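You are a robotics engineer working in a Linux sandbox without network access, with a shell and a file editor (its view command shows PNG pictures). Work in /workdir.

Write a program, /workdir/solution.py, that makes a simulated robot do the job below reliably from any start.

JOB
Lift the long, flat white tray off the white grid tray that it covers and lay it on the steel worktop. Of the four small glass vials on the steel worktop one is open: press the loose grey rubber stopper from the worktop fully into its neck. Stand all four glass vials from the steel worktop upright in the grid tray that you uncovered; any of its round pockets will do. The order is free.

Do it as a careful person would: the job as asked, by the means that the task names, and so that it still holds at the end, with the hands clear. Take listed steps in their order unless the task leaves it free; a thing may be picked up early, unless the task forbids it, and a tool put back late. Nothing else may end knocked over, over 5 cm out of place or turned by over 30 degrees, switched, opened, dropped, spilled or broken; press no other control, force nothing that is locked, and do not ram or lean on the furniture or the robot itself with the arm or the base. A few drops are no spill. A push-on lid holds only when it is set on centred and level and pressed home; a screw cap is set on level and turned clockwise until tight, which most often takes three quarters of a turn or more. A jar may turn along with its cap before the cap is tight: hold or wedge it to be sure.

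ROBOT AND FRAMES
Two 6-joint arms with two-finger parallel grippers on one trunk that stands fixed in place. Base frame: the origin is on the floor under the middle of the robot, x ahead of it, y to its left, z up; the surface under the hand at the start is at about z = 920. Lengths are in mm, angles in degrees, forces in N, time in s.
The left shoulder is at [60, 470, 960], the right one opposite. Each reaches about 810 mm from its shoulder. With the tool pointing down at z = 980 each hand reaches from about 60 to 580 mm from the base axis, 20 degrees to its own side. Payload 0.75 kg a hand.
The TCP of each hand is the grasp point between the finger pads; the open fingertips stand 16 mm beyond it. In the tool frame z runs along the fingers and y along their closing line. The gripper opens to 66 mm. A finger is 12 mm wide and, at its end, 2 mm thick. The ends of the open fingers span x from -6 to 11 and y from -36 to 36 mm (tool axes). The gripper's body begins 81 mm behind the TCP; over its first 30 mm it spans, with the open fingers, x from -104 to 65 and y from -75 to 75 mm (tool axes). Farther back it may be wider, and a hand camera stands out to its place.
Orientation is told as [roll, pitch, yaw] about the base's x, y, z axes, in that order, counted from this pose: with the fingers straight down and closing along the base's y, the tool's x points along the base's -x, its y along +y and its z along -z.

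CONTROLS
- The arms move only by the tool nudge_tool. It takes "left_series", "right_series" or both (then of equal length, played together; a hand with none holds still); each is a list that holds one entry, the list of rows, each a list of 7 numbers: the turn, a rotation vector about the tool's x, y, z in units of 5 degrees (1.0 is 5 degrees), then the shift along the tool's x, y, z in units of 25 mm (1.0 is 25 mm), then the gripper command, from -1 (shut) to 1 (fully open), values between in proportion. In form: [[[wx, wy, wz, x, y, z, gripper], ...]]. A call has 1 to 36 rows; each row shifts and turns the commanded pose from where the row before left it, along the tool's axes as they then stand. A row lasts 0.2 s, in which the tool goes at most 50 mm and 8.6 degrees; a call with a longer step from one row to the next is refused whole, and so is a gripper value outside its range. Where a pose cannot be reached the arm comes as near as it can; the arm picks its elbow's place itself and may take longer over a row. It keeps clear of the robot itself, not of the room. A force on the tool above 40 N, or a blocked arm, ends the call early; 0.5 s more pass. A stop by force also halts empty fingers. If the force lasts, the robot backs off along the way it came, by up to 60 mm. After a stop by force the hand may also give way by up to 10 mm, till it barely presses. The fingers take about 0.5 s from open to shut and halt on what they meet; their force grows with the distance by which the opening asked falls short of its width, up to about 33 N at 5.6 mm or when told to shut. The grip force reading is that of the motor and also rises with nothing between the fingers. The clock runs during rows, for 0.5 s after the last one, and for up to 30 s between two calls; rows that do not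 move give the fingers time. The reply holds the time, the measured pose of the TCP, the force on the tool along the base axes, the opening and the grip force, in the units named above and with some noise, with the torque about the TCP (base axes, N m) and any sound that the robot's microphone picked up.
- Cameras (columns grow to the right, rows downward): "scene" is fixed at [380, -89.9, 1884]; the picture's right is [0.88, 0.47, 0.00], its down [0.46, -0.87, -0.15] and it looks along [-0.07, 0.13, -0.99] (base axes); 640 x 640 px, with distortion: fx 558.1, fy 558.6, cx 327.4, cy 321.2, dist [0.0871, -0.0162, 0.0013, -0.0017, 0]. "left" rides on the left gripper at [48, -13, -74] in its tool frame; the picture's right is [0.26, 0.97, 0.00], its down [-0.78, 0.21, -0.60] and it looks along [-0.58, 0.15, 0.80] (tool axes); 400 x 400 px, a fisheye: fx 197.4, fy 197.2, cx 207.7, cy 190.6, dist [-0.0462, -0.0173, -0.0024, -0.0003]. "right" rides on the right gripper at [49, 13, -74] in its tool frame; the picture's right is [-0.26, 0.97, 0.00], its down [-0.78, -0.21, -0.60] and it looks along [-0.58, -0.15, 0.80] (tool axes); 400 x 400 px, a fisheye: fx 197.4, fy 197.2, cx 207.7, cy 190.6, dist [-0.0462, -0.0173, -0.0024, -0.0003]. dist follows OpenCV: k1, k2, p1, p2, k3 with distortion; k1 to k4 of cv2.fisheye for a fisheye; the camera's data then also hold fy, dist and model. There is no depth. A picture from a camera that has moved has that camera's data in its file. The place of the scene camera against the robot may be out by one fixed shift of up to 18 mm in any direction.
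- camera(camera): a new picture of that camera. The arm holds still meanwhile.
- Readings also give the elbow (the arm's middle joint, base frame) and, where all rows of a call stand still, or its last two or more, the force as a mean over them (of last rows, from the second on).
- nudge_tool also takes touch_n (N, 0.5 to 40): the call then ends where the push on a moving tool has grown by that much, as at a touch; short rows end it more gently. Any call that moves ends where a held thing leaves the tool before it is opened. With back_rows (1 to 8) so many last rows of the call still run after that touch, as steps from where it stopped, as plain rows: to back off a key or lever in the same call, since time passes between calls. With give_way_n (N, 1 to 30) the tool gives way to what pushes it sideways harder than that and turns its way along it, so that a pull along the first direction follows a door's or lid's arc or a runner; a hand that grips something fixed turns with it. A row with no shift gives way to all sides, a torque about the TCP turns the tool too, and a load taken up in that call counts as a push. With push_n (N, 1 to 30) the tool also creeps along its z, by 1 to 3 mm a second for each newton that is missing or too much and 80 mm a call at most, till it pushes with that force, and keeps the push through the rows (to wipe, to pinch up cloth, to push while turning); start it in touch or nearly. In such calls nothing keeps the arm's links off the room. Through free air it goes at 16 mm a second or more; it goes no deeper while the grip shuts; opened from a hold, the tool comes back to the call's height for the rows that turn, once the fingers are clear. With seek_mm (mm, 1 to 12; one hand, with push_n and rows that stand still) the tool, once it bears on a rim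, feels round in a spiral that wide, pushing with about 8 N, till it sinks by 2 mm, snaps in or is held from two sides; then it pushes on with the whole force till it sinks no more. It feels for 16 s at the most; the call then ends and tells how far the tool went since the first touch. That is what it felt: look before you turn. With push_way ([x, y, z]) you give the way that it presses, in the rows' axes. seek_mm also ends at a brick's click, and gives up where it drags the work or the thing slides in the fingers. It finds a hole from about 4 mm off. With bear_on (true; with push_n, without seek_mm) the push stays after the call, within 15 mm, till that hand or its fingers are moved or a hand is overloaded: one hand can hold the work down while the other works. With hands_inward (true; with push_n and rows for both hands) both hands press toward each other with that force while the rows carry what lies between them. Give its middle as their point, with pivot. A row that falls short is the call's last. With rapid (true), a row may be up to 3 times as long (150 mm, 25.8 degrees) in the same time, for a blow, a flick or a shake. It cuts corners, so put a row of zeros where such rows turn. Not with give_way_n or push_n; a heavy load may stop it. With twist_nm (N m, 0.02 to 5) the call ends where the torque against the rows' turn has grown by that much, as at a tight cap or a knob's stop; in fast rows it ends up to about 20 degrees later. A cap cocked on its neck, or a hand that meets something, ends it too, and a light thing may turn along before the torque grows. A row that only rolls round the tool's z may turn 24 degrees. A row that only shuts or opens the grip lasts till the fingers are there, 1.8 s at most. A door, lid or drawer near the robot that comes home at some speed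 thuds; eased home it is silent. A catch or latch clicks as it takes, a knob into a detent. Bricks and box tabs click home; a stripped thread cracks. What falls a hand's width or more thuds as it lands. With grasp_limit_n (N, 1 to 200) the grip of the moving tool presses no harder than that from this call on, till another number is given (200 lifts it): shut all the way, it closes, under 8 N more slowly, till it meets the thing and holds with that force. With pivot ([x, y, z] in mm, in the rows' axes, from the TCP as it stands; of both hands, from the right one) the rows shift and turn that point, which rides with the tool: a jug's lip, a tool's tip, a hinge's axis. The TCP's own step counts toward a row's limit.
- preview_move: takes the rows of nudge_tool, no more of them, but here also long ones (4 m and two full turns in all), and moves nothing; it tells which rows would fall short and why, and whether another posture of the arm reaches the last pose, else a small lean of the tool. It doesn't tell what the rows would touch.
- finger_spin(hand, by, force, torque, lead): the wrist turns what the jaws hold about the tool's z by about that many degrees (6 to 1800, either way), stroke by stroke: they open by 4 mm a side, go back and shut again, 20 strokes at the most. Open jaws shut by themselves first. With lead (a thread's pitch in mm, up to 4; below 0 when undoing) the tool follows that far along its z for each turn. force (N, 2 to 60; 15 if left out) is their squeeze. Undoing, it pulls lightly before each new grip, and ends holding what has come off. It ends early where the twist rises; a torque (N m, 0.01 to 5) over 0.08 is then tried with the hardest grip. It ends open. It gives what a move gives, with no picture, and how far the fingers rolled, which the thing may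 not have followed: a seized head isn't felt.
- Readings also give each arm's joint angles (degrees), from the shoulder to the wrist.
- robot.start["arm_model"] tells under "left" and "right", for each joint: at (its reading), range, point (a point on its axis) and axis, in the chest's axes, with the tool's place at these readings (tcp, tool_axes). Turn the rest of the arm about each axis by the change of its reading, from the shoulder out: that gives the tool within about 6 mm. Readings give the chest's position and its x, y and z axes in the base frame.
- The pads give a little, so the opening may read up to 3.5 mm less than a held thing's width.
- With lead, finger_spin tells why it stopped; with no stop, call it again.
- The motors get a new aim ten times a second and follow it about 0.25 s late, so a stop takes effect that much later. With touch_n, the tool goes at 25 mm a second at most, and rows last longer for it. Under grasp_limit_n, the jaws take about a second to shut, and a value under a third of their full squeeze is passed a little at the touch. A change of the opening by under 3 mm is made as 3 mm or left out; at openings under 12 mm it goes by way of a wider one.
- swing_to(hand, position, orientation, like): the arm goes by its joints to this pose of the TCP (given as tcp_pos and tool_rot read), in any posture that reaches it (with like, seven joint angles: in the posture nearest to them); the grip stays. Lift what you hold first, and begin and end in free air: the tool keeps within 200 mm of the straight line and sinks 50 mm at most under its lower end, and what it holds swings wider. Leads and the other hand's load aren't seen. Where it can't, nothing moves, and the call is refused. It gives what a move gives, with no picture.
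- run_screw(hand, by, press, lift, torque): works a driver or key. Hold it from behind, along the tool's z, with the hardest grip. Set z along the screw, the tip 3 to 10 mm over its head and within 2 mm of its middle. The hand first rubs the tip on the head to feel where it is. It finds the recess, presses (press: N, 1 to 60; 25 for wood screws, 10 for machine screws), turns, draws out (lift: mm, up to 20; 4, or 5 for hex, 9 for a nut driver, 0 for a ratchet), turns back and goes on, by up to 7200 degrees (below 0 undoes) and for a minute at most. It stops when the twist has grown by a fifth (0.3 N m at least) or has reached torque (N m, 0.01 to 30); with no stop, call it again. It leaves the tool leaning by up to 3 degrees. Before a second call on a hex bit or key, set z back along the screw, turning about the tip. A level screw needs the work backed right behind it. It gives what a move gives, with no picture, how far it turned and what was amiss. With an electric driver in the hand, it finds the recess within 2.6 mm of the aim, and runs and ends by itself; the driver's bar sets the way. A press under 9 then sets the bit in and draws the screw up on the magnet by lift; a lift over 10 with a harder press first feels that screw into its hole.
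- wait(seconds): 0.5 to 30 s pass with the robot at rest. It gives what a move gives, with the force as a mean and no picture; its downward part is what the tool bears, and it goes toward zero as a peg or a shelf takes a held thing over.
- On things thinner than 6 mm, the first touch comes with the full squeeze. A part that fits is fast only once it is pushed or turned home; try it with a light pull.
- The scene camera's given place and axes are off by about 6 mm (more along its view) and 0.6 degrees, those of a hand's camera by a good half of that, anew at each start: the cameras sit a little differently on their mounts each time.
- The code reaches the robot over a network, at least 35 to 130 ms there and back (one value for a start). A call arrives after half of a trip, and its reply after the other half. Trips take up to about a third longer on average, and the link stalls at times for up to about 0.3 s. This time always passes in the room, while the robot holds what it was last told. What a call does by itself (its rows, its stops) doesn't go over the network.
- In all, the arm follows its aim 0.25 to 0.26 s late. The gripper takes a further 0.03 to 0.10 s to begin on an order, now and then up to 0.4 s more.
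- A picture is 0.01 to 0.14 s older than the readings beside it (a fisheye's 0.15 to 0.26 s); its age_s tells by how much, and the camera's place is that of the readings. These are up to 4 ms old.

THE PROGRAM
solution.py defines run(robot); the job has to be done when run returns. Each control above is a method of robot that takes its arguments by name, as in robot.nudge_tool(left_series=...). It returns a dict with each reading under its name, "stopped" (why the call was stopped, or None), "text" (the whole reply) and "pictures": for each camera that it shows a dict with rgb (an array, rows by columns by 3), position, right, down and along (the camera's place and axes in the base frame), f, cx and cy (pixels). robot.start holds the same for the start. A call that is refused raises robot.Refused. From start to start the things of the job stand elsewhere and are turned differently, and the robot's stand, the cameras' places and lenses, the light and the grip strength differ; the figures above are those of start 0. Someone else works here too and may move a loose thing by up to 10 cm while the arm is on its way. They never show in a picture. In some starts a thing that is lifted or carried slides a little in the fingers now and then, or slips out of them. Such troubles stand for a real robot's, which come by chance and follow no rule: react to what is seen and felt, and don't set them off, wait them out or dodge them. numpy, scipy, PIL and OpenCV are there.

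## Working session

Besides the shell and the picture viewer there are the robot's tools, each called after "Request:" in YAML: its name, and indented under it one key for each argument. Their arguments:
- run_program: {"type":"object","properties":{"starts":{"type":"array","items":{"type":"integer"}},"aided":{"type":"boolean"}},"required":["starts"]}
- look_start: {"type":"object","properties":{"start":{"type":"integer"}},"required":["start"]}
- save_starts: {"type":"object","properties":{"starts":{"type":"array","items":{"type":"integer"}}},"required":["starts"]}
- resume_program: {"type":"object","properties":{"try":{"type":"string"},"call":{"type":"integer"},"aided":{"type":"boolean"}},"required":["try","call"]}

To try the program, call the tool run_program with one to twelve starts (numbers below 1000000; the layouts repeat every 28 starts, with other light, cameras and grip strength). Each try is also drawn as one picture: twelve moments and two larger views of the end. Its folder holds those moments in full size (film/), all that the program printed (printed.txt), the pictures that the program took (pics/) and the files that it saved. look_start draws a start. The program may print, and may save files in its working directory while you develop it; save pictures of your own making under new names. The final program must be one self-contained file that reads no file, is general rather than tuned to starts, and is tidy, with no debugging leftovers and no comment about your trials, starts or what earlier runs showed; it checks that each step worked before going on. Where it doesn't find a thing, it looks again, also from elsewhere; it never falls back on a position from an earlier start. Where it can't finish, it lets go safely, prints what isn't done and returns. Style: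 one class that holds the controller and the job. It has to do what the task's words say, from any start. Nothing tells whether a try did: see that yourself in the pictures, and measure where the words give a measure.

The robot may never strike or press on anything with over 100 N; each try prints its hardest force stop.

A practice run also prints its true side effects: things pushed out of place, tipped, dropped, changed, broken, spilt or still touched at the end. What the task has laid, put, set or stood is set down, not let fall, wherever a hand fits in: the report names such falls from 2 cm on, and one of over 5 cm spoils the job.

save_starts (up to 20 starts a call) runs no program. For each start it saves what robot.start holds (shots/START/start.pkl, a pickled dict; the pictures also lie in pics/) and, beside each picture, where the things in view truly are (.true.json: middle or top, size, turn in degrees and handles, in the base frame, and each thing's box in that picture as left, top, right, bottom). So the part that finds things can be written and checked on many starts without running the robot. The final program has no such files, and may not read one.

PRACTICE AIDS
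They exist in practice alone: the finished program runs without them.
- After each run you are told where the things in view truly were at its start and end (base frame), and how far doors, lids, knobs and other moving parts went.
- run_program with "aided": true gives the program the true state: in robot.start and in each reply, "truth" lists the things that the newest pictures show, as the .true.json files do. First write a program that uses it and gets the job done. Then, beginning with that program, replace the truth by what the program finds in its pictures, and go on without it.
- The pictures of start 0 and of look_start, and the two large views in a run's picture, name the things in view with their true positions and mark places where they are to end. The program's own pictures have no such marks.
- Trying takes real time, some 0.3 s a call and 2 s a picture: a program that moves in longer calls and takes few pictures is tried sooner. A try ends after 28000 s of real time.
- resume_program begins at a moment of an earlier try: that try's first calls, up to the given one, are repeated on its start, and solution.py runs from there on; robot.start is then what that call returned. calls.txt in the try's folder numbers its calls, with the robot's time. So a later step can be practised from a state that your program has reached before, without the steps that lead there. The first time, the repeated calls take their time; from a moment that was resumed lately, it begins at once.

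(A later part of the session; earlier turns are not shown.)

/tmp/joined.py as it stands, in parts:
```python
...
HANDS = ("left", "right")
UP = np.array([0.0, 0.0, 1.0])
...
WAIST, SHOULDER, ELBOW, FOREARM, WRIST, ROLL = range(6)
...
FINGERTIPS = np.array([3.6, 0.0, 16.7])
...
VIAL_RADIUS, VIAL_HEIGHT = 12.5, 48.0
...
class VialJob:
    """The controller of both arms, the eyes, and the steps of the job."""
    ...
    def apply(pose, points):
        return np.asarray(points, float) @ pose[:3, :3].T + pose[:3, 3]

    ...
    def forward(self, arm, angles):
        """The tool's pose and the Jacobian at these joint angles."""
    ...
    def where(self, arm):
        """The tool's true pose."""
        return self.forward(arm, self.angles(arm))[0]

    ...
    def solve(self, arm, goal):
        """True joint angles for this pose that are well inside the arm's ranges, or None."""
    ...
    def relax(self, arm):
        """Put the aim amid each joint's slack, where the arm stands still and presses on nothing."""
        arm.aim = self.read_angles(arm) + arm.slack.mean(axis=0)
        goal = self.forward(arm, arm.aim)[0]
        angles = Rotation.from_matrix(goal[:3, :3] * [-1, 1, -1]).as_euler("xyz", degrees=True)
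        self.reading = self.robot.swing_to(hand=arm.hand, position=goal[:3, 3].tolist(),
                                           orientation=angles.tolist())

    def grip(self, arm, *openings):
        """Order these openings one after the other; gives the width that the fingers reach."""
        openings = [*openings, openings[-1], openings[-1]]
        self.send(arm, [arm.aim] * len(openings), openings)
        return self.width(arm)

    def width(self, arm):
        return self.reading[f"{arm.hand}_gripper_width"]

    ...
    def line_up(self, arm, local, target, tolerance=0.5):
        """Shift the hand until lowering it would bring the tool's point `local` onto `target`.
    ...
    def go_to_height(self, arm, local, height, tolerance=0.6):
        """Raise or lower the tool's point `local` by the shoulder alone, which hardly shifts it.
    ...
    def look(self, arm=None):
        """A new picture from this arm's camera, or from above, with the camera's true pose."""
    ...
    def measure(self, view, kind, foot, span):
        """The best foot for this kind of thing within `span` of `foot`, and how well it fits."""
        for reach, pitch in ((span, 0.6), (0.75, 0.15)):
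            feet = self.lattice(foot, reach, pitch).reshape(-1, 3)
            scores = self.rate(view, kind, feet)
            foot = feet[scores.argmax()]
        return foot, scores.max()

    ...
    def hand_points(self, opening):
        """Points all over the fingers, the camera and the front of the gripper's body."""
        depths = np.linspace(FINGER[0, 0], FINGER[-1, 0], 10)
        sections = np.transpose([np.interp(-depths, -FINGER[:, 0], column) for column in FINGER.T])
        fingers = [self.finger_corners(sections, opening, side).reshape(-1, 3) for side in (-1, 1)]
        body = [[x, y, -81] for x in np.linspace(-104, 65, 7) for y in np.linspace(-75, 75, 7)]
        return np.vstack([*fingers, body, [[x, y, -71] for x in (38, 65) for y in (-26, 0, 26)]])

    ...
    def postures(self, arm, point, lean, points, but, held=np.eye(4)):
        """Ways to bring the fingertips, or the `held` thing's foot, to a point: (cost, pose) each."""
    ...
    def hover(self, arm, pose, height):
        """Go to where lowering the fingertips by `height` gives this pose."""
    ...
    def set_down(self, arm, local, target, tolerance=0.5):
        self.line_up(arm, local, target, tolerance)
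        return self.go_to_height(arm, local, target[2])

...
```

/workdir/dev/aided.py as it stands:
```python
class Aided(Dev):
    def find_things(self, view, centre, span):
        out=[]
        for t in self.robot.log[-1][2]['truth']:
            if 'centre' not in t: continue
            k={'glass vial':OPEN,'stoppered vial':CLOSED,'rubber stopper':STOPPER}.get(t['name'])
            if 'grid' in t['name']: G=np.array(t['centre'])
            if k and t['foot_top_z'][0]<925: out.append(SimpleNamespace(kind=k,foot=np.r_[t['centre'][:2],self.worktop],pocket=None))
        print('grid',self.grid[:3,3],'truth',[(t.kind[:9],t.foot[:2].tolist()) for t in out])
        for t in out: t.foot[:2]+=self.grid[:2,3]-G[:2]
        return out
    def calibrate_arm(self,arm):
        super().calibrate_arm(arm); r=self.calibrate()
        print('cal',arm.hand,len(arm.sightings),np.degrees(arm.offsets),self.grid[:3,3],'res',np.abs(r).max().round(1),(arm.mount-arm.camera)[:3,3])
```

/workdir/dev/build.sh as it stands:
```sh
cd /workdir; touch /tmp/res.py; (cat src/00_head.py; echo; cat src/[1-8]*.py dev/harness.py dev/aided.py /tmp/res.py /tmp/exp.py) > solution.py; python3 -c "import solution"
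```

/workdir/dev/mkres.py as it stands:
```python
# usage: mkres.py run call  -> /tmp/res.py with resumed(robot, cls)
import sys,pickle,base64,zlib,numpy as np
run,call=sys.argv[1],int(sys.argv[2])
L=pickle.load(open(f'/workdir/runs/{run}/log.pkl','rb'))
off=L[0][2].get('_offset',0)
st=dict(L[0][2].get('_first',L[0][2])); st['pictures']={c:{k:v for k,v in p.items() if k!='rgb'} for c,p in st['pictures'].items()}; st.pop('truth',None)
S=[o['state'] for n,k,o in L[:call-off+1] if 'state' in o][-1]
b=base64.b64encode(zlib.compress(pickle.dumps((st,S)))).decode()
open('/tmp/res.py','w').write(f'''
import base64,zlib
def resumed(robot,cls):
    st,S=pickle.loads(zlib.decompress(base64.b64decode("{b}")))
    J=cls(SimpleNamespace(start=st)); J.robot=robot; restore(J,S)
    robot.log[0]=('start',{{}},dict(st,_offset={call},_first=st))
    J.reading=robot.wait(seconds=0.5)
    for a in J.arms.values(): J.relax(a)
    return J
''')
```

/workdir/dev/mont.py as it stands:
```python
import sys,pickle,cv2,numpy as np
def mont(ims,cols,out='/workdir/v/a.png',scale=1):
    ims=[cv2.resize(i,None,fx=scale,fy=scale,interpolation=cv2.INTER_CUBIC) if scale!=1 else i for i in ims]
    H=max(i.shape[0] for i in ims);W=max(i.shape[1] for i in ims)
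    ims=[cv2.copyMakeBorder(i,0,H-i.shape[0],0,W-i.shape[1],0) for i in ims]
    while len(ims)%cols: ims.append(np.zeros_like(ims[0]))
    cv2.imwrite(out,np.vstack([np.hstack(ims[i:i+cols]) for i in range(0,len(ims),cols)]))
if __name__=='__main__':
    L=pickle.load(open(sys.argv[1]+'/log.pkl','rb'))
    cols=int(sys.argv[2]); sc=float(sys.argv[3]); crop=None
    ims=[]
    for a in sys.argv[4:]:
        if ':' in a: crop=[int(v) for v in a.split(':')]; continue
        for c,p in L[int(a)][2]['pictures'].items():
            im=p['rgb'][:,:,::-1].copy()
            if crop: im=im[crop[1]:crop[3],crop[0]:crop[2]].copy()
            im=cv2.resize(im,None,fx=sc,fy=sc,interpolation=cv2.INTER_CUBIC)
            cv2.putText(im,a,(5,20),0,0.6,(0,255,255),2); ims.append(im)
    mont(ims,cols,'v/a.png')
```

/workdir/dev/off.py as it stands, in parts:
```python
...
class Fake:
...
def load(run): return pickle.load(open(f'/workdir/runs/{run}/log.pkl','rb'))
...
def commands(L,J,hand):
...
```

Request:
resume_program:
  try: "014_start3"
  call: 208
  aided: true

```text
start 3: the program ran to its end; ended at 439 s after 30 calls; force stops 0; side effects: stopper is still touched; picture: runs/015_start3/film.png
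truly, at the start (base frame, mm): flat white tray middle [430.0, 50.0, 957.0], turned -90.0 degrees; steel worktop top [426.0, 197.0, 920.0], turned -90.0 degrees; glass vial middle [440.0, -212.0, 944.0], turned 170.0 degrees; side grid tray middle [430.0, 50.0, 934.0], turned -90.0 degrees; stoppered vial middle [530.0, 250.0, 944.0], turned -90.0 degrees; stoppered vial middle [520.0, -150.0, 944.0], turned -90.0 degrees; stoppered vial middle [360.0, -250.0, 944.0], turned -90.0 degrees; rubber stopper middle [360.0, -250.0, 966.0], turned -90.0 degrees; rubber stopper middle [330.0, -150.0, 925.0], turned -90.0 degrees; rubber stopper middle [520.0, -150.0, 966.0], turned -90.0 degrees; rubber stopper middle [530.0, 250.0, 966.0], turned -90.0 degrees
truly, at the end (base frame, mm): flat white tray middle [357.0, 469.0, 929.0], turned -90.0 degrees; steel worktop top [426.0, 197.0, 920.0], turned -90.0 degrees; glass vial middle [357.0, -32.0, 956.0], turned -168.0 degrees; side grid tray middle [430.0, 50.0, 934.0], turned -90.0 degrees; stoppered vial middle [429.0, 131.0, 956.0], turned -109.0 degrees; stoppered vial middle [430.0, -32.0, 956.0], turned -74.0 degrees; stoppered vial middle [502.0, -31.0, 956.0], turned -81.0 degrees; rubber stopper middle [357.0, -31.0, 991.0], turned -83.0 degrees; rubber stopper middle [430.0, -32.0, 978.0], turned -74.0 degrees; rubber stopper middle [502.0, -31.0, 978.0], turned -81.0 degrees; rubber stopper middle [429.0, 131.0, 978.0], turned -109.0 degrees; central grid tray middle [766.0, -126.0, 934.0], turned -90.0 degrees; left grid tray middle [766.0, 96.0, 934.0], turned -90.0 degrees
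truly, parts that move: lane stop peg slides from 0 (shut) to 25 (open) mm: 0 at the start, 0 to 0 on the way, 0 at the end; digital scale tare button slides from 0 (shut) to 2 (open) mm: -0 at the start, -0 to -0 on the way, -0 at the end; infeed switch turns from 0 (shut) to 60 (open) degrees: 0 at the start, 0 to 0 on the way, 0 at the end; main switch turns from 0 (shut) to 60 (open) degrees: 60 at the start, 60 to 60 on the way, 60 at the end
grid [ 430.74   53.35  947.42] truth [('stopper', [330.0, -150.0])]
right 28.907736888790904 [ 0.06  0.07 -1.  ] [ 0.05  0.07 -1.  ]
measured stopper [ 330.74 -146.95  919.42] 0.8570452872942497
measured stopper [ 331.34 -146.95  919.42] 0.8471589801262557
at grasp 0.0735397545079195 (array([ 329.24, -148.6 ,  919.42]), np.float64(0.8179259735971393))
width 15.9
foot [  5.16   0.    20.83]
[('glass ', [357.0, -32.0, 956.0], 0), ('rubber', [330.0, -150.0, 926.0], 6)]
[('glass ', [357.0, -32.0, 956.0], 0), ('rubber', [327.0, -152.0, 1016.0], 14)] 15.9
[('glass ', [357.0, -32.0, 956.0], 0), ('rubber', [353.0, -33.0, 1012.0], 7)] (array([357.53, -29.55, 931.42]), np.float64(0.5337901726470701)) [ 355.08  -29.58 1005.55]
[('glass ', [357.0, -32.0, 956.0], 0), ('rubber', [355.0, -31.0, 1007.0], 7)] (array([357.53, -30.  , 931.42]), np.float64(0.4835952240414088)) [ 357.16  -28.51 1000.4 ]
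[('glass ', [357.0, -32.0, 956.0], 0), ('rubber', [356.0, -32.0, 998.0], 6)] (array([356.33, -29.55, 931.42]), np.float64(0.35087779150184567)) [357.51 -28.75 991.42]
[('glass ', [357.0, -32.0, 956.0], 0), ('rubber', [357.0, -31.0, 991.0], 6)] (array([359.48, -27.75, 931.42]), np.float64(0.34576872809631287)) [358.58 -28.01 984.44]
```

```bash
cd /workdir; ls runs; cat > /tmp/a.py <<'E'
exec(open('/workdir/dev/off.py').read())
import sys
ims=[]
L=load('015_start3')
for i,(n,k,o) in enumerate(L):
    if n=='camera' and k['camera']!='scene':
        im=o['pictures'][k['camera']]['rgb'][70:230,125:285,::-1]
        im=cv2.resize(im,None,fx=3,fy=3,interpolation=cv2.INTER_CUBIC); cv2.putText(im,str(i),(3,14),0,0.5,(0,0,255),1); ims.append(im)
mont(ims,3)
E
python3 /tmp/a.py
```

```text
003_start3
004_start3
005_start3
006_start3
007_start3
008_start3
009_start3
010_start3
011_start3
012_start3
013_start3
014_start3
015_start3
```

View /workdir/v/a.png

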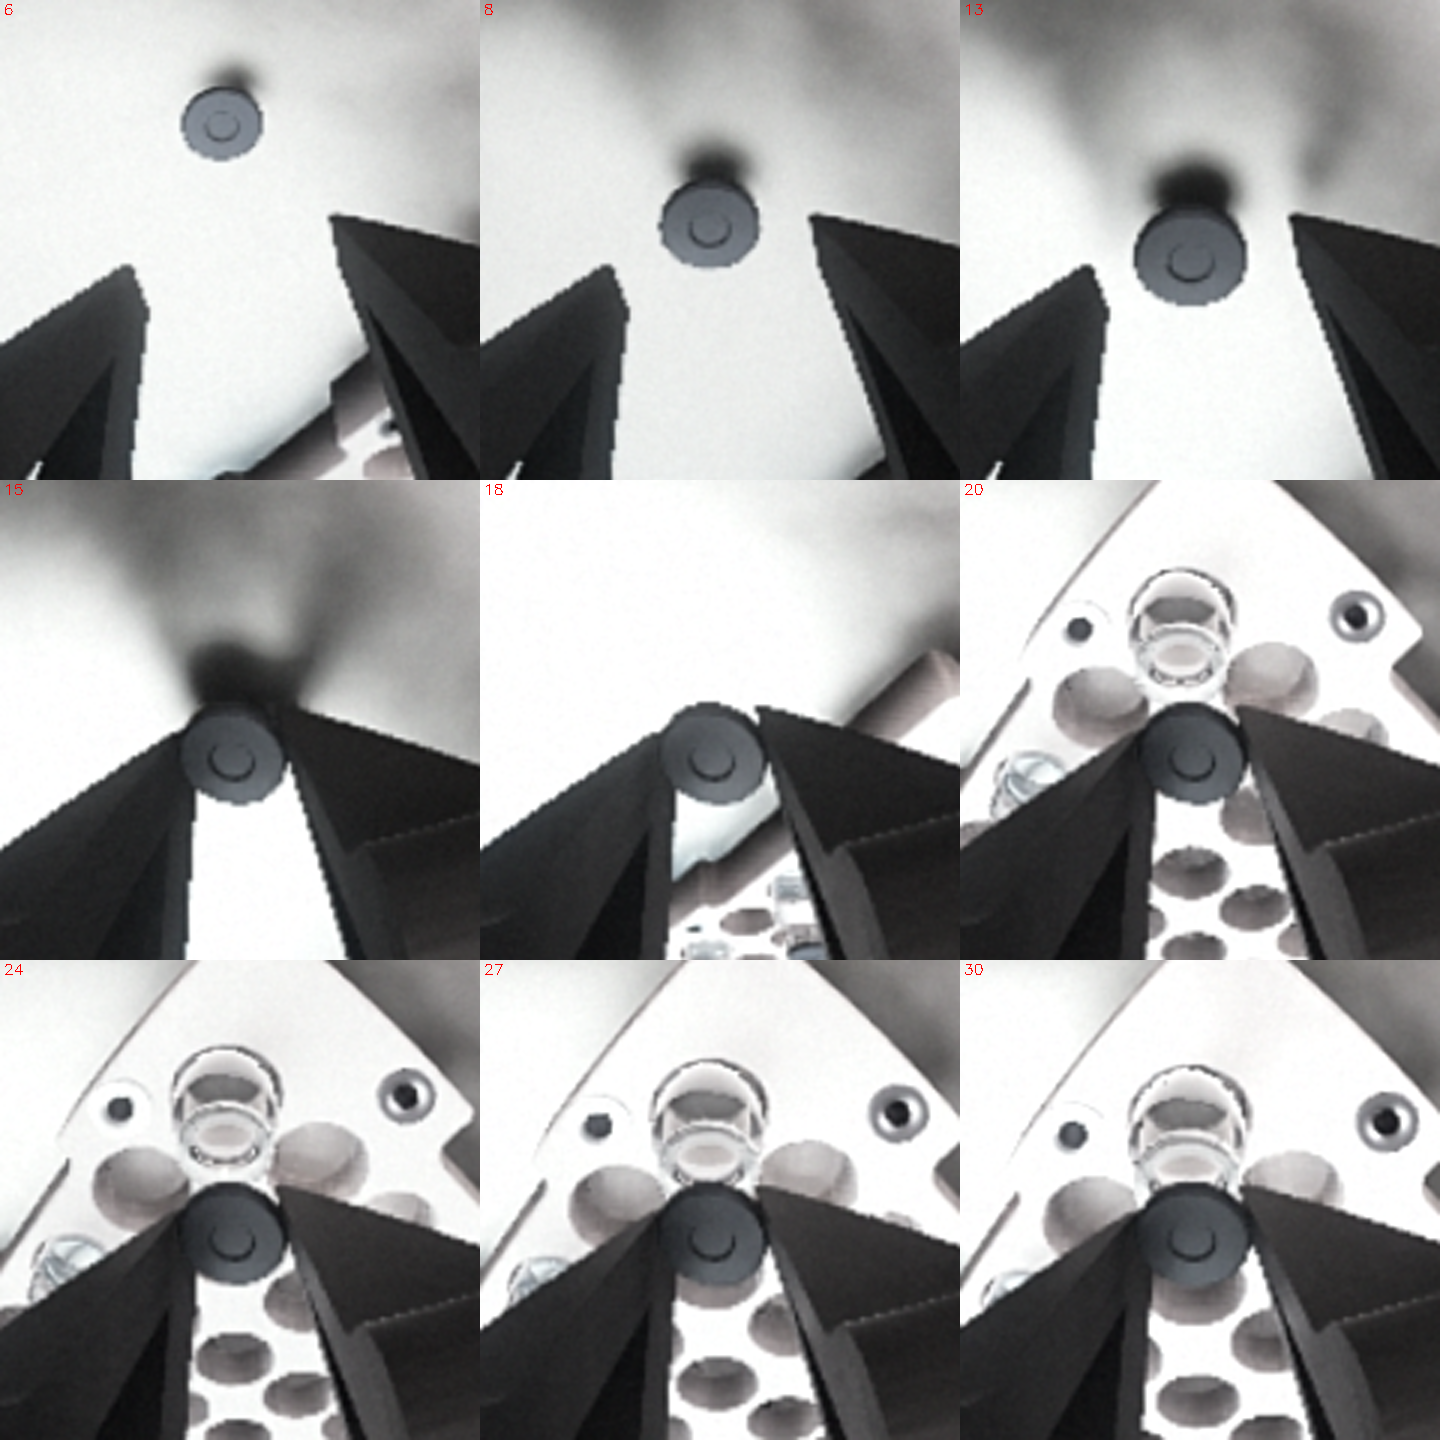

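```bash
cd /workdir; head -3 runs/015_start3/calls.txt; tail -3 runs/015_start3/calls.txt; python3 dev/mkres.py 015_start3 238
cat > /tmp/exp.py <<'E'
def tr(J,names=('glass vial','rubber stopper')):
    T=J.robot.log[-1][2].get('truth',[])
    return [(t['name'][:6],t['centre'],t.get('tilt')) for t in T if t['name'] in names and 'centre' in t and (t['name']=='glass vial' or np.hypot(t['centre'][0]-345,t['centre'][1]+90)<80)]
def experiment(robot):
    J=resumed(robot,Aided); arm=J.arms['right']
    vial=[t for t in J.things if t.kind==OPEN][0]
    foot=np.array([5.16,0,20.83]); lip=vial.foot+VIAL_HEIGHT*UP
    def rep(s):
        f=J.reading['right_wrist_force']; J.look(arm); print(s,tr(J),J.apply(J.where(arm),foot),f,J.width(arm))
    rep('start')
    for h in (1,-1,-3,-5,-7):
        J.go_to_height(arm,foot,lip[2]+h); rep(h)
    J.relax(arm); rep('relax')
    J.grip(arm,17,21,30); rep('open')
    J.go_to_height(arm,foot,lip[2]+25,2); rep('up')
E
sh dev/build.sh
```

```text
1 0.8 s swing_to
2 1.6 s swing_to
3 6.8 s nudge_tool
236 437.4 s nudge_tool
237 438.4 s nudge_tool
238 438.5 s camera
```

Request:
resume_program:
  try: "015_start3"
  call: 238
  aided: true

```text
start 3: the program ran to its end; ended at 462 s after 29 calls; force stops 0; side effects: none; picture: runs/016_start3/film.png
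truly, at the start (base frame, mm): flat white tray middle [430.0, 50.0, 957.0], turned -90.0 degrees; steel worktop top [426.0, 197.0, 920.0], turned -90.0 degrees; glass vial middle [440.0, -212.0, 944.0], turned 170.0 degrees; side grid tray middle [430.0, 50.0, 934.0], turned -90.0 degrees; stoppered vial middle [530.0, 250.0, 944.0], turned -90.0 degrees; stoppered vial middle [520.0, -150.0, 944.0], turned -90.0 degrees; stoppered vial middle [360.0, -250.0, 944.0], turned -90.0 degrees; rubber stopper middle [360.0, -250.0, 966.0], turned -90.0 degrees; rubber stopper middle [330.0, -150.0, 925.0], turned -90.0 degrees; rubber stopper middle [520.0, -150.0, 966.0], turned -90.0 degrees; rubber stopper middle [530.0, 250.0, 966.0], turned -90.0 degrees
truly, at the end (base frame, mm): flat white tray middle [357.0, 469.0, 929.0], turned -90.0 degrees; steel worktop top [426.0, 197.0, 920.0], turned -90.0 degrees; glass vial middle [357.0, -32.0, 956.0], turned -173.0 degrees; side grid tray middle [430.0, 50.0, 934.0], turned -90.0 degrees; stoppered vial middle [429.0, 131.0, 956.0], turned -109.0 degrees; stoppered vial middle [430.0, -32.0, 956.0], turned -74.0 degrees; stoppered vial middle [502.0, -31.0, 956.0], turned -81.0 degrees; rubber stopper middle [357.0, -31.0, 980.0], turned -118.0 degrees; rubber stopper middle [430.0, -32.0, 978.0], turned -74.0 degrees; rubber stopper middle [502.0, -31.0, 978.0], turned -81.0 degrees; rubber stopper middle [429.0, 131.0, 978.0], turned -109.0 degrees; central grid tray middle [766.0, -126.0, 934.0], turned -90.0 degrees; left grid tray middle [766.0, 96.0, 934.0], turned -90.0 degrees
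start [('glass ', [357.0, -32.0, 956.0], 0), ('rubber', [357.0, -30.0, 991.0], 6)] [359.03 -27.55 984.64] [4.7, 9.4, 5.5] 17.4
1 [('glass ', [357.0, -32.0, 956.0], 0), ('rubber', [358.0, -31.0, 984.0], 6)] [359.47 -27.82 977.15] [-12.3, -18.6, -6.0] 17.4
-1 [('glass ', [357.0, -32.0, 956.0], 0), ('rubber', [358.0, -31.0, 985.0], 6)] [360.02 -28.01 977.43] [12.1, 17.4, 3.3] 17.4
-3 [('glass ', [357.0, -32.0, 956.0], 1), ('rubber', [357.0, -31.0, 982.0], 6)] [359.34 -28.04 975.05] [-13.1, -19.3, -3.5] 17.4
-5 [('glass ', [357.0, -32.0, 956.0], 1), ('rubber', [358.0, -31.0, 982.0], 6)] [359.32 -27.97 974.95] [-12.1, -19.5, -3.7] 17.4
-7 [('glass ', [357.0, -31.0, 956.0], 2), ('rubber', [358.0, -29.0, 982.0], 6)] [359.97 -26.16 974.96] [-6.7, -9.1, 10.1] 17.4
relax [('glass ', [357.0, -30.0, 956.0], 3), ('rubber', [359.0, -28.0, 982.0], 6)] [360.69 -24.98 975.27] [7.2, 12.4, 9.8] 17.4
open [('glass ', [357.0, -32.0, 956.0], 0), ('rubber', [357.0, -31.0, 980.0], 0)] [360.9  -25.08 975.57] [-1.6, -1.6, 0.1] 30.0
up [('glass ', [357.0, -32.0, 956.0], 0), ('rubber', [357.0, -31.0, 980.0], 0)] [ 360.83  -27.1  1003.92] [13.4, 19.2, 4.3] 30.0
```

```bash
cd /workdir; cat > /tmp/a.py <<'E'
exec(open('/workdir/dev/off.py').read())
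L=load('014_start3'); J=VialJob(Fake(L[0][2]))
for hand in HANDS:
    a=J.arms[hand]; D=[];T=[]
    for i,k,o,q,c in commands(L,J,hand):
        _,Jc=J.forward(a,np.radians(q)); Jc=Jc.copy(); Jc[:3]/=1000
        T.append(Jc.T@np.r_[o[hand+'_wrist_force'],o[hand+'_wrist_torque']]); D.append(c-q)
    D=np.array(D);T=np.array(T)
    for j in range(6):
        p=np.polyfit(D[:,j],T[:,j],1); print(hand,j,p,np.std(T[:,j]-np.polyval(p,D[:,j])).round(2),np.percentile(D[:,j],[2,20,50,80,98]),np.percentile(T[:,j],[2,98]))
E
python3 /tmp/a.py; python3 - <<'E'
import pickle
L=pickle.load(open('/workdir/runs/016_start3/log.pkl','rb'))
print(L[-2][2]['text'])
E
```

```text
left 0 [-1.07 -0.05] 0.41 [-0.48 -0.15 -0.05  0.04  0.23] [-0.94  1.09]
left 1 [-0.75 -0.63] 1.88 [-3.24 -1.49 -1.09 -0.19  0.32] [-3.07  3.85]
left 2 [-3.92 -0.8 ] 2.94 [-0.64 -0.55 -0.37  0.04  0.5 ] [-5.64  5.58]
left 3 [-0.25  0.03] 0.18 [-0.24 -0.1  -0.    0.07  0.25] [-0.25  0.4 ]
left 4 [ 1.24  0.31] 2.16 [-0.77 -0.44 -0.26 -0.01  0.13] [-4.12  3.46]
left 5 [-0.03 -0.  ] 0.03 [-0.46 -0.29 -0.1   0.07  0.35] [-0.07  0.04]
right 0 [-0.41 -0.08] 0.34 [-0.25 -0.11 -0.01  0.06  0.28] [-0.75  0.49]
right 1 [-0.77 -0.25] 1.5 [-2.91 -1.37 -0.75 -0.16  0.2 ] [-3.    4.12]
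right 2 [-1.98 -0.06] 2.82 [-1.12 -0.72 -0.47 -0.2   0.05] [-5.54  5.77]
right 3 [-0.17  0.02] 0.14 [-0.28 -0.03  0.05  0.19  0.44] [-0.23  0.34]
right 4 [ 0.24  0.63] 2.2 [-0.52 -0.24 -0.04  0.12  0.53] [-4.7   4.76]
right 5 [-0. -0.] 0.03 [-0.6  -0.19 -0.03  0.12  0.43] [-0.06  0.06]
time_s: 462.3
left_tcp_pos: [132.8, 226.3, 1125.6]
left_tool_rot: [2.9, -3.4, -76.1]
left_wrist_force: [1.5, -4.0, 0.6]
left_wrist_torque: [0.07, 0.05, -0.03]
left_gripper_width: 39.6
left_gripper_force: 0.1
left_joint angles: [75.6, -20.8, 0.0, 98.7, -2.9, 98.7, -1.0]
left_elbow: [46.9, 519.2, 1262.1]
right_tcp_pos: [362.7, -28.4, 1024.0]
right_tool_rot: [-2.9, -7.4, 58.2]
right_wrist_force: [13.4, 19.2, 4.3]
right_wrist_torque: [0.05, -0.02, 0.01]
right_gripper_width: 30.0
right_gripper_force: 0.0
right_joint angles: [56.6, 32.7, 0.0, 49.3, -2.6, 90.6, -1.7]
right_elbow: [177.1, -293.0, 1180.1]
right joints allow a turn about the tool's z of: [170.0, -170.0]
chest position: [0.1, -0.1, 960.1]
chest axes: [[1.0, 0.0, 0.0], [0.0, 1.0, 0.0], [0.0, 0.0, 1.0]]
```

```bash
cd /workdir; python3 dev/mkres.py 016_start3 267
cat > /tmp/exp.py <<'E'
def tr(J,names=('glass vial','rubber stopper')):
    T=J.robot.log[-1][2].get('truth',[])
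    return [(t['name'][:6],t['centre'],t.get('tilt')) for t in T if t['name'] in names and 'centre' in t and (t['name']=='glass vial' or np.hypot(t['centre'][0]-345,t['centre'][1]+90)<80)]
def experiment(robot):
    J=resumed(robot,Aided); arm=J.arms['right']
    vial=[t for t in J.things if t.kind==OPEN][0]
    lip=vial.foot+VIAL_HEIGHT*UP
    def rep(s):
        o=J.reading; f=o['right_wrist_force']; J.look(arm); print(s,tr(J),J.apply(J.where(arm),FINGERTIPS),f,J.width(arm),[l for l in o['text'].split('\n') if not l.startswith(('left','right','chest','time'))])
    rep('start')
    print(J.measure(J.look(arm),CLOSED,vial.foot,4))
    J.grip(arm,0)
    J.line_up(arm,FINGERTIPS,lip+5*UP); rep('lined')
    J.go_to_height(arm,FINGERTIPS,lip[2]+5); rep('down')
    for n in (3,6,10,15,20,25):
        J.reading=robot.nudge_tool(right_series=[[[0,0,0,0,0,0,-1]]*8],push_n=n); rep(n)
    J.relax(arm); rep('relax')
    J.go_to_height(arm,FINGERTIPS,lip[2]+25,2); J.grip(arm,30); rep('up')
E
sh dev/build.sh
```

```text
(no output)
```

Request:
resume_program:
  try: "016_start3"
  call: 267
  aided: true

```text
start 3: the program ran to its end; ended at 496 s after 30 calls; force stops 0; side effects: none; picture: runs/017_start3/film.png
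truly, at the start (base frame, mm): flat white tray middle [430.0, 50.0, 957.0], turned -90.0 degrees; steel worktop top [426.0, 197.0, 920.0], turned -90.0 degrees; glass vial middle [440.0, -212.0, 944.0], turned 170.0 degrees; side grid tray middle [430.0, 50.0, 934.0], turned -90.0 degrees; stoppered vial middle [530.0, 250.0, 944.0], turned -90.0 degrees; stoppered vial middle [520.0, -150.0, 944.0], turned -90.0 degrees; stoppered vial middle [360.0, -250.0, 944.0], turned -90.0 degrees; rubber stopper middle [360.0, -250.0, 966.0], turned -90.0 degrees; rubber stopper middle [330.0, -150.0, 925.0], turned -90.0 degrees; rubber stopper middle [520.0, -150.0, 966.0], turned -90.0 degrees; rubber stopper middle [530.0, 250.0, 966.0], turned -90.0 degrees
truly, at the end (base frame, mm): flat white tray middle [357.0, 469.0, 929.0], turned -90.0 degrees; steel worktop top [426.0, 197.0, 920.0], turned -90.0 degrees; glass vial middle [357.0, -31.0, 956.0], turned -173.0 degrees; side grid tray middle [430.0, 50.0, 934.0], turned -90.0 degrees; stoppered vial middle [429.0, 131.0, 956.0], turned -109.0 degrees; stoppered vial middle [430.0, -32.0, 956.0], turned -74.0 degrees; stoppered vial middle [502.0, -31.0, 956.0], turned -81.0 degrees; rubber stopper middle [357.0, -31.0, 978.0], turned -118.0 degrees; rubber stopper middle [430.0, -32.0, 978.0], turned -74.0 degrees; rubber stopper middle [502.0, -31.0, 978.0], turned -81.0 degrees; rubber stopper middle [429.0, 131.0, 978.0], turned -109.0 degrees; central grid tray middle [766.0, -126.0, 934.0], turned -90.0 degrees; left grid tray middle [766.0, 96.0, 934.0], turned -90.0 degrees
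start [('glass ', [357.0, -32.0, 956.0], 0), ('rubber', [357.0, -31.0, 980.0], 0)] [ 362.02  -25.65 1008.84] [6.6, 10.0, 6.3] 30.0 []
(array([359.03, -27.9 , 931.42]), np.float64(0.6937632686862419))
lined [('glass ', [357.0, -32.0, 956.0], 0), ('rubber', [357.0, -31.0, 980.0], 0)] [ 357.83  -29.79 1009.49] [-11.9, -19.3, -9.5] 0.0 []
down [('glass ', [357.0, -32.0, 956.0], 0), ('rubber', [357.0, -31.0, 979.0], 0)] [359.71 -27.57 984.27] [-6.6, -9.0, -0.7] 0.0 []
3 [('glass ', [357.0, -31.0, 956.0], 0), ('rubber', [358.0, -31.0, 979.0], 1)] [360.15 -27.12 983.87] [-9.1, -14.1, -1.9] 0.0 []
6 [('glass ', [358.0, -30.0, 956.0], 0), ('rubber', [358.0, -30.0, 979.0], 5)] [360.63 -26.41 983.28] [6.4, 11.1, 16.3] 0.0 []
10 [('glass ', [358.0, -30.0, 956.0], 1), ('rubber', [359.0, -29.0, 979.0], 5)] [361.29 -25.74 983.48] [10.6, 15.9, 20.8] 0.0 []
15 [('glass ', [358.0, -30.0, 956.0], 2), ('rubber', [359.0, -28.0, 979.0], 6)] [361.78 -25.1  983.29] [8.3, 13.8, 23.9] 0.0 []
20 [('glass ', [358.0, -29.0, 956.0], 2), ('rubber', [360.0, -28.0, 978.0], 1)] [362.13 -24.39 982.41] [7.0, 12.4, 29.6] 0.0 ['heard: snap']
25 [('glass ', [359.0, -29.0, 956.0], 3), ('rubber', [360.0, -27.0, 978.0], 2)] [362.99 -23.72 982.71] [7.9, 13.7, 36.3] 0.0 []
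relax [('glass ', [359.0, -29.0, 957.0], 4), ('rubber', [360.0, -28.0, 979.0], 4)] [362.68 -23.82 983.91] [-11.3, -16.1, -6.7] 0.0 []
up [('glass ', [357.0, -31.0, 956.0], 0), ('rubber', [357.0, -31.0, 978.0], 0)] [ 362.91  -24.24 1004.86] [11.7, 18.6, 3.6] 30.0 []
```

```bash
cd /workdir; python3 dev/mkres.py 015_start3 238
cat > /tmp/exp.py <<'E'
def tr(J,names=('glass vial','rubber stopper')):
    T=J.robot.log[-1][2].get('truth',[])
    return [(t['centre'],t.get('tilt')) for t in T if t['name'] in names and 'centre' in t and (t['name']=='glass vial' or np.hypot(t['centre'][0]-345,t['centre'][1]+90)<80)]
def experiment(robot):
    J=resumed(robot,Aided); arm=J.arms['right']
    vial=[t for t in J.things if t.kind==OPEN][0]
    foot=np.array([5.16,0,20.83]); lip=np.r_[358.8,-28.5,vial.foot[2]+VIAL_HEIGHT]
    J.grip(arm,11)
    def rep(s):
        f=J.reading['right_wrist_force']; J.look(arm); print(s,tr(J),J.apply(J.where(arm),foot)-lip,J.width(arm))
    for d in (1.5,2.5,3.5):
      for a in (55,145,235,325):
        off=d*np.array([np.cos(np.radians(a)),np.sin(np.radians(a)),0])
        J.go_to_height(arm,foot,lip[2]+4,1)
        J.line_up(arm,foot,lip+off,0.4)
        J.go_to_height(arm,foot,lip[2]+1); p=J.apply(J.where(arm),foot)-lip
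        J.go_to_height(arm,foot,lip[2]-5); rep(f'{off[:2]} {p}')
E
sh dev/build.sh
```

```text
(no output)
```

Request:
resume_program:
  try: "015_start3"
  call: 238
  aided: true

```text
start 3: the program ran to its end; ended at 654 s after 151 calls; force stops 0; side effects: stopper is still touched; spare vial is still touched; picture: runs/018_start3/film.png
truly, at the start (base frame, mm): flat white tray middle [430.0, 50.0, 957.0], turned -90.0 degrees; steel worktop top [426.0, 197.0, 920.0], turned -90.0 degrees; glass vial middle [440.0, -212.0, 944.0], turned 170.0 degrees; side grid tray middle [430.0, 50.0, 934.0], turned -90.0 degrees; stoppered vial middle [530.0, 250.0, 944.0], turned -90.0 degrees; stoppered vial middle [520.0, -150.0, 944.0], turned -90.0 degrees; stoppered vial middle [360.0, -250.0, 944.0], turned -90.0 degrees; rubber stopper middle [360.0, -250.0, 966.0], turned -90.0 degrees; rubber stopper middle [330.0, -150.0, 925.0], turned -90.0 degrees; rubber stopper middle [520.0, -150.0, 966.0], turned -90.0 degrees; rubber stopper middle [530.0, 250.0, 966.0], turned -90.0 degrees
truly, at the end (base frame, mm): flat white tray middle [357.0, 469.0, 929.0], turned -90.0 degrees; steel worktop top [426.0, 197.0, 920.0], turned -90.0 degrees; glass vial middle [358.0, -31.0, 956.0], turned -169.0 degrees; side grid tray middle [430.0, 50.0, 934.0], turned -90.0 degrees; stoppered vial middle [429.0, 131.0, 956.0], turned -109.0 degrees; stoppered vial middle [430.0, -32.0, 956.0], turned -74.0 degrees; stoppered vial middle [502.0, -31.0, 956.0], turned -81.0 degrees; rubber stopper middle [360.0, -32.0, 982.0], turned -82.0 degrees; rubber stopper middle [430.0, -32.0, 978.0], turned -74.0 degrees; rubber stopper middle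 [502.0, -31.0, 978.0], turned -81.0 degrees; rubber stopper middle [429.0, 131.0, 978.0], turned -109.0 degrees; central grid tray middle [766.0, -126.0, 934.0], turned -90.0 degrees; left grid tray middle [766.0, 96.0, 934.0], turned -90.0 degrees
[ 0.86  1.23] [ 0.61  0.93 -0.05] [([357.0, -32.0, 956.0], 0), ([358.0, -31.0, 982.0], 6)] [ 1.27  0.63 -4.48] 17.4
[-1.23  0.86] [-1.44  0.53 -1.88] [([357.0, -31.0, 956.0], 1), ([356.0, -30.0, 982.0], 6)] [-1.08  1.17 -4.48] 17.4
[-0.86 -1.23] [-1.33 -1.18 -2.78] [([357.0, -31.0, 956.0], 0), ([356.0, -32.0, 982.0], 6)] [-0.84 -0.91 -4.68] 17.4
[ 1.23 -0.86] [ 1.67 -0.46 -0.48] [([357.0, -31.0, 956.0], 1), ([359.0, -31.0, 982.0], 6)] [ 2.23  0.24 -4.48] 17.4
[ 1.43  2.05] [ 0.16  2.03 -2.27] [([358.0, -31.0, 956.0], 0), ([358.0, -29.0, 982.0], 6)] [ 0.85  1.86 -4.5 ] 17.4
[-2.05  1.43] [-2.55  1.02 -0.29] [([356.0, -30.0, 956.0], 0), ([356.0, -30.0, 982.0], 5)] [-1.06  1.61 -4.19] 17.4
[-1.43 -2.05] [-0.93 -1.75 -0.29] [([356.0, -30.0, 956.0], 1), ([356.0, -32.0, 982.0], 5)] [-0.89 -0.57 -4.48] 17.4
[ 2.05 -1.43] [ 2.05 -1.9  -1.2 ] [([358.0, -31.0, 956.0], 1), ([359.0, -32.0, 982.0], 5)] [ 2.44 -0.58 -4.46] 17.4
[ 2.01  2.87] [ 1.46  1.61 -4.21] [([359.0, -31.0, 956.0], 1), ([359.0, -29.0, 982.0], 5)] [ 1.78  2.04 -4.41] 17.4
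[-2.87  2.01] [-2.43  2.26 -1.6 ] [([358.0, -30.0, 956.0], 2), ([355.0, -27.0, 984.0], 5)] [-1.62  4.11 -2.78] 17.4
[-2.01 -2.87] [-1.54 -1.33 -0.4 ] [([358.0, -31.0, 956.0], 0), ([357.0, -31.0, 982.0], 5)] [-0.35 -0.35 -4.71] 17.4
[ 2.87 -2.01] [ 3.36 -2.1  -1.6 ] [([358.0, -31.0, 956.0], 1), ([360.0, -32.0, 982.0], 5)] [ 2.94 -0.78 -4.48] 17.4
```

```bash
cd /workdir; python3 dev/mkres.py 016_start3 267
cat > /tmp/exp.py <<'E'
def tr(J,p):
    T=J.robot.log[-1][2].get('truth',[])
    return [(t['centre'],t.get('tilt')) for t in T if 'centre' in t and np.hypot(t['centre'][0]-p[0],t['centre'][1]-p[1])<15]
def experiment(robot):
    J=resumed(robot,Aided); arm=J.arms['right']
    J.things=[t for t in J.things if t.pocket is not None]
    for vial in [t for t in J.things if t.foot[1]<0]:
      for inward in (0,0.12):
        top=vial.foot+53*UP
        pose=next(p[0][1] for p in (J.postures(arm,top,lean,J.hand_points(0),vial) for lean in range(0,56,5)) if p and J.solve(arm,p[0][1]) is not None)
        arm.opening=30; J.hover(arm,pose,30)
        foot,sc=J.measure(J.look(arm),CLOSED,vial.foot+(2*UP if vial.kind==OPEN else 0),4); vial.kind=CLOSED
        top=foot+51*UP
        J.grip(arm,0); J.set_down(arm,FINGERTIPS,top+1*UP)
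        p0=J.apply(J.where(arm),FINGERTIPS); out=np.r_[(p0-arm.points[SHOULDER])[:2],0]; out/=np.linalg.norm(out); B=np.array([out,np.cross(UP,out),UP])
        print('lean',np.degrees(np.arccos(-pose[2,2])).round(),inward,sc.round(2),B@(p0-top))
        for n in (22,):
            way=J.forward(arm,arm.aim)[0][:3,:3].T@(-UP-inward*out); t0=J.reading['time_s']
            o=J.reading=robot.nudge_tool(right_series=[[[0,0,0,0,0,0,-1]]*6],push_n=n,push_way=way.tolist())
            J.look(arm); print(n,round(o['time_s']-t0,1),tr(J,top),B@(J.apply(J.where(arm),FINGERTIPS)-top),B@o['right_wrist_force'],[l for l in o['text'].split('\n') if not l.startswith(('left','right','chest','time'))])
        J.relax(arm); J.look(arm); print('relaxed',tr(J,top),B@(J.apply(J.where(arm),FINGERTIPS)-top))
        J.go_to_height(arm,FINGERTIPS,top[2]+25,3)
E
sh dev/build.sh
```

```text
(no output)
```

Request:
resume_program:
  try: "016_start3"
  call: 267
  aided: true

```text
start 3: the program ran to its end; ended at 594 s after 90 calls; force stops 0; side effects: none; picture: runs/019_start3/film.png
truly, at the start (base frame, mm): flat white tray middle [430.0, 50.0, 957.0], turned -90.0 degrees; steel worktop top [426.0, 197.0, 920.0], turned -90.0 degrees; glass vial middle [440.0, -212.0, 944.0], turned 170.0 degrees; side grid tray middle [430.0, 50.0, 934.0], turned -90.0 degrees; stoppered vial middle [530.0, 250.0, 944.0], turned -90.0 degrees; stoppered vial middle [520.0, -150.0, 944.0], turned -90.0 degrees; stoppered vial middle [360.0, -250.0, 944.0], turned -90.0 degrees; rubber stopper middle [360.0, -250.0, 966.0], turned -90.0 degrees; rubber stopper middle [330.0, -150.0, 925.0], turned -90.0 degrees; rubber stopper middle [520.0, -150.0, 966.0], turned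 -90.0 degrees; rubber stopper middle [530.0, 250.0, 966.0], turned -90.0 degrees
truly, at the end (base frame, mm): flat white tray middle [357.0, 469.0, 929.0], turned -90.0 degrees; steel worktop top [426.0, 197.0, 920.0], turned -90.0 degrees; glass vial middle [358.0, -30.0, 956.0], turned -173.0 degrees; side grid tray middle [430.0, 50.0, 934.0], turned -90.0 degrees; stoppered vial middle [429.0, 131.0, 956.0], turned -109.0 degrees; stoppered vial middle [431.0, -30.0, 956.0], turned -75.0 degrees; stoppered vial middle [504.0, -30.0, 956.0], turned -80.0 degrees; rubber stopper middle [504.0, -30.0, 978.0], turned -80.0 degrees; rubber stopper middle [431.0, -30.0, 978.0], turned -75.0 degrees; rubber stopper middle [358.0, -30.0, 978.0], turned -118.0 degrees; rubber stopper middle [429.0, 131.0, 978.0], turned -109.0 degrees; central grid tray middle [766.0, -126.0, 934.0], turned -90.0 degrees; left grid tray middle [766.0, 96.0, 934.0], turned -90.0 degrees; lane stop peg middle [670.0, 355.0, 928.0], slid to 0.0 (shut 0.0, open 25.0)
truly, parts that move: lane stop peg slides from 0 (shut) to 25 (open) mm: 0 at the start, 0 to 0 on the way, 0 at the end
lean 0.0 0 0.75 [-0.52 -0.69  1.13]
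22 1.8 [([358.0, -30.0, 956.0], 1), ([358.0, -30.0, 978.0], 2)] [ 1.66 -1.02 -2.12] [16.78 -0.35 27.3 ] ['heard: snap']
relaxed [([358.0, -30.0, 956.0], 1), ([358.0, -30.0, 978.0], 0)] [ 1.96 -0.82 -1.7 ]
lean 0.0 0.12 0.73 [-0.03 -0.94  0.24]
22 1.8 [([358.0, -30.0, 956.0], 0), ([358.0, -30.0, 978.0], 1)] [ 0.22 -1.02 -0.1 ] [ 18.89   0.45  30.6 ] []
relaxed [([358.0, -30.0, 956.0], 0), ([358.0, -30.0, 978.0], 0)] [ 0.58 -0.77  0.62]
lean 10.0 0 0.62 [ 0.29 -0.16  1.29]
22 1.8 [([431.0, -30.0, 956.0], 1), ([431.0, -30.0, 978.0], 1)] [ 2.95  0.15  0.98] [17.66 -0.21 27.4 ] []
relaxed [([431.0, -30.0, 956.0], 0), ([431.0, -30.0, 978.0], 0)] [ 2.9   0.09  2.78]
lean 10.0 0.12 0.66 [-0.39  0.48  1.54]
22 1.8 [([431.0, -30.0, 956.0], 0), ([431.0, -30.0, 978.0], 1)] [-0.44  0.53  0.85] [ 18.5    1.29  27.9 ] []
relaxed [([431.0, -30.0, 956.0], 0), ([431.0, -30.0, 978.0], 0)] [-0.21  0.41  1.23]
lean 25.0 0 0.61 [ 2.32 -0.39  2.73]
22 1.8 [([505.0, -29.0, 956.0], 3), ([505.0, -28.0, 978.0], 2)] [ 6.14 -0.83  3.06] [17.89 -0.34 29.1 ] []
relaxed [([504.0, -29.0, 956.0], 3), ([505.0, -28.0, 979.0], 3)] [ 5.24 -0.8   4.03]
lean 25.0 0.12 0.62 [ 1.97 -0.75  3.14]
22 1.8 [([504.0, -30.0, 956.0], 2), ([505.0, -29.0, 978.0], 1)] [ 1.95 -1.84  2.73] [ 15.91   0.12  27.7 ] []
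relaxed [([505.0, -30.0, 956.0], 2), ([505.0, -29.0, 979.0], 2)] [ 1.91 -1.91  3.94]
```

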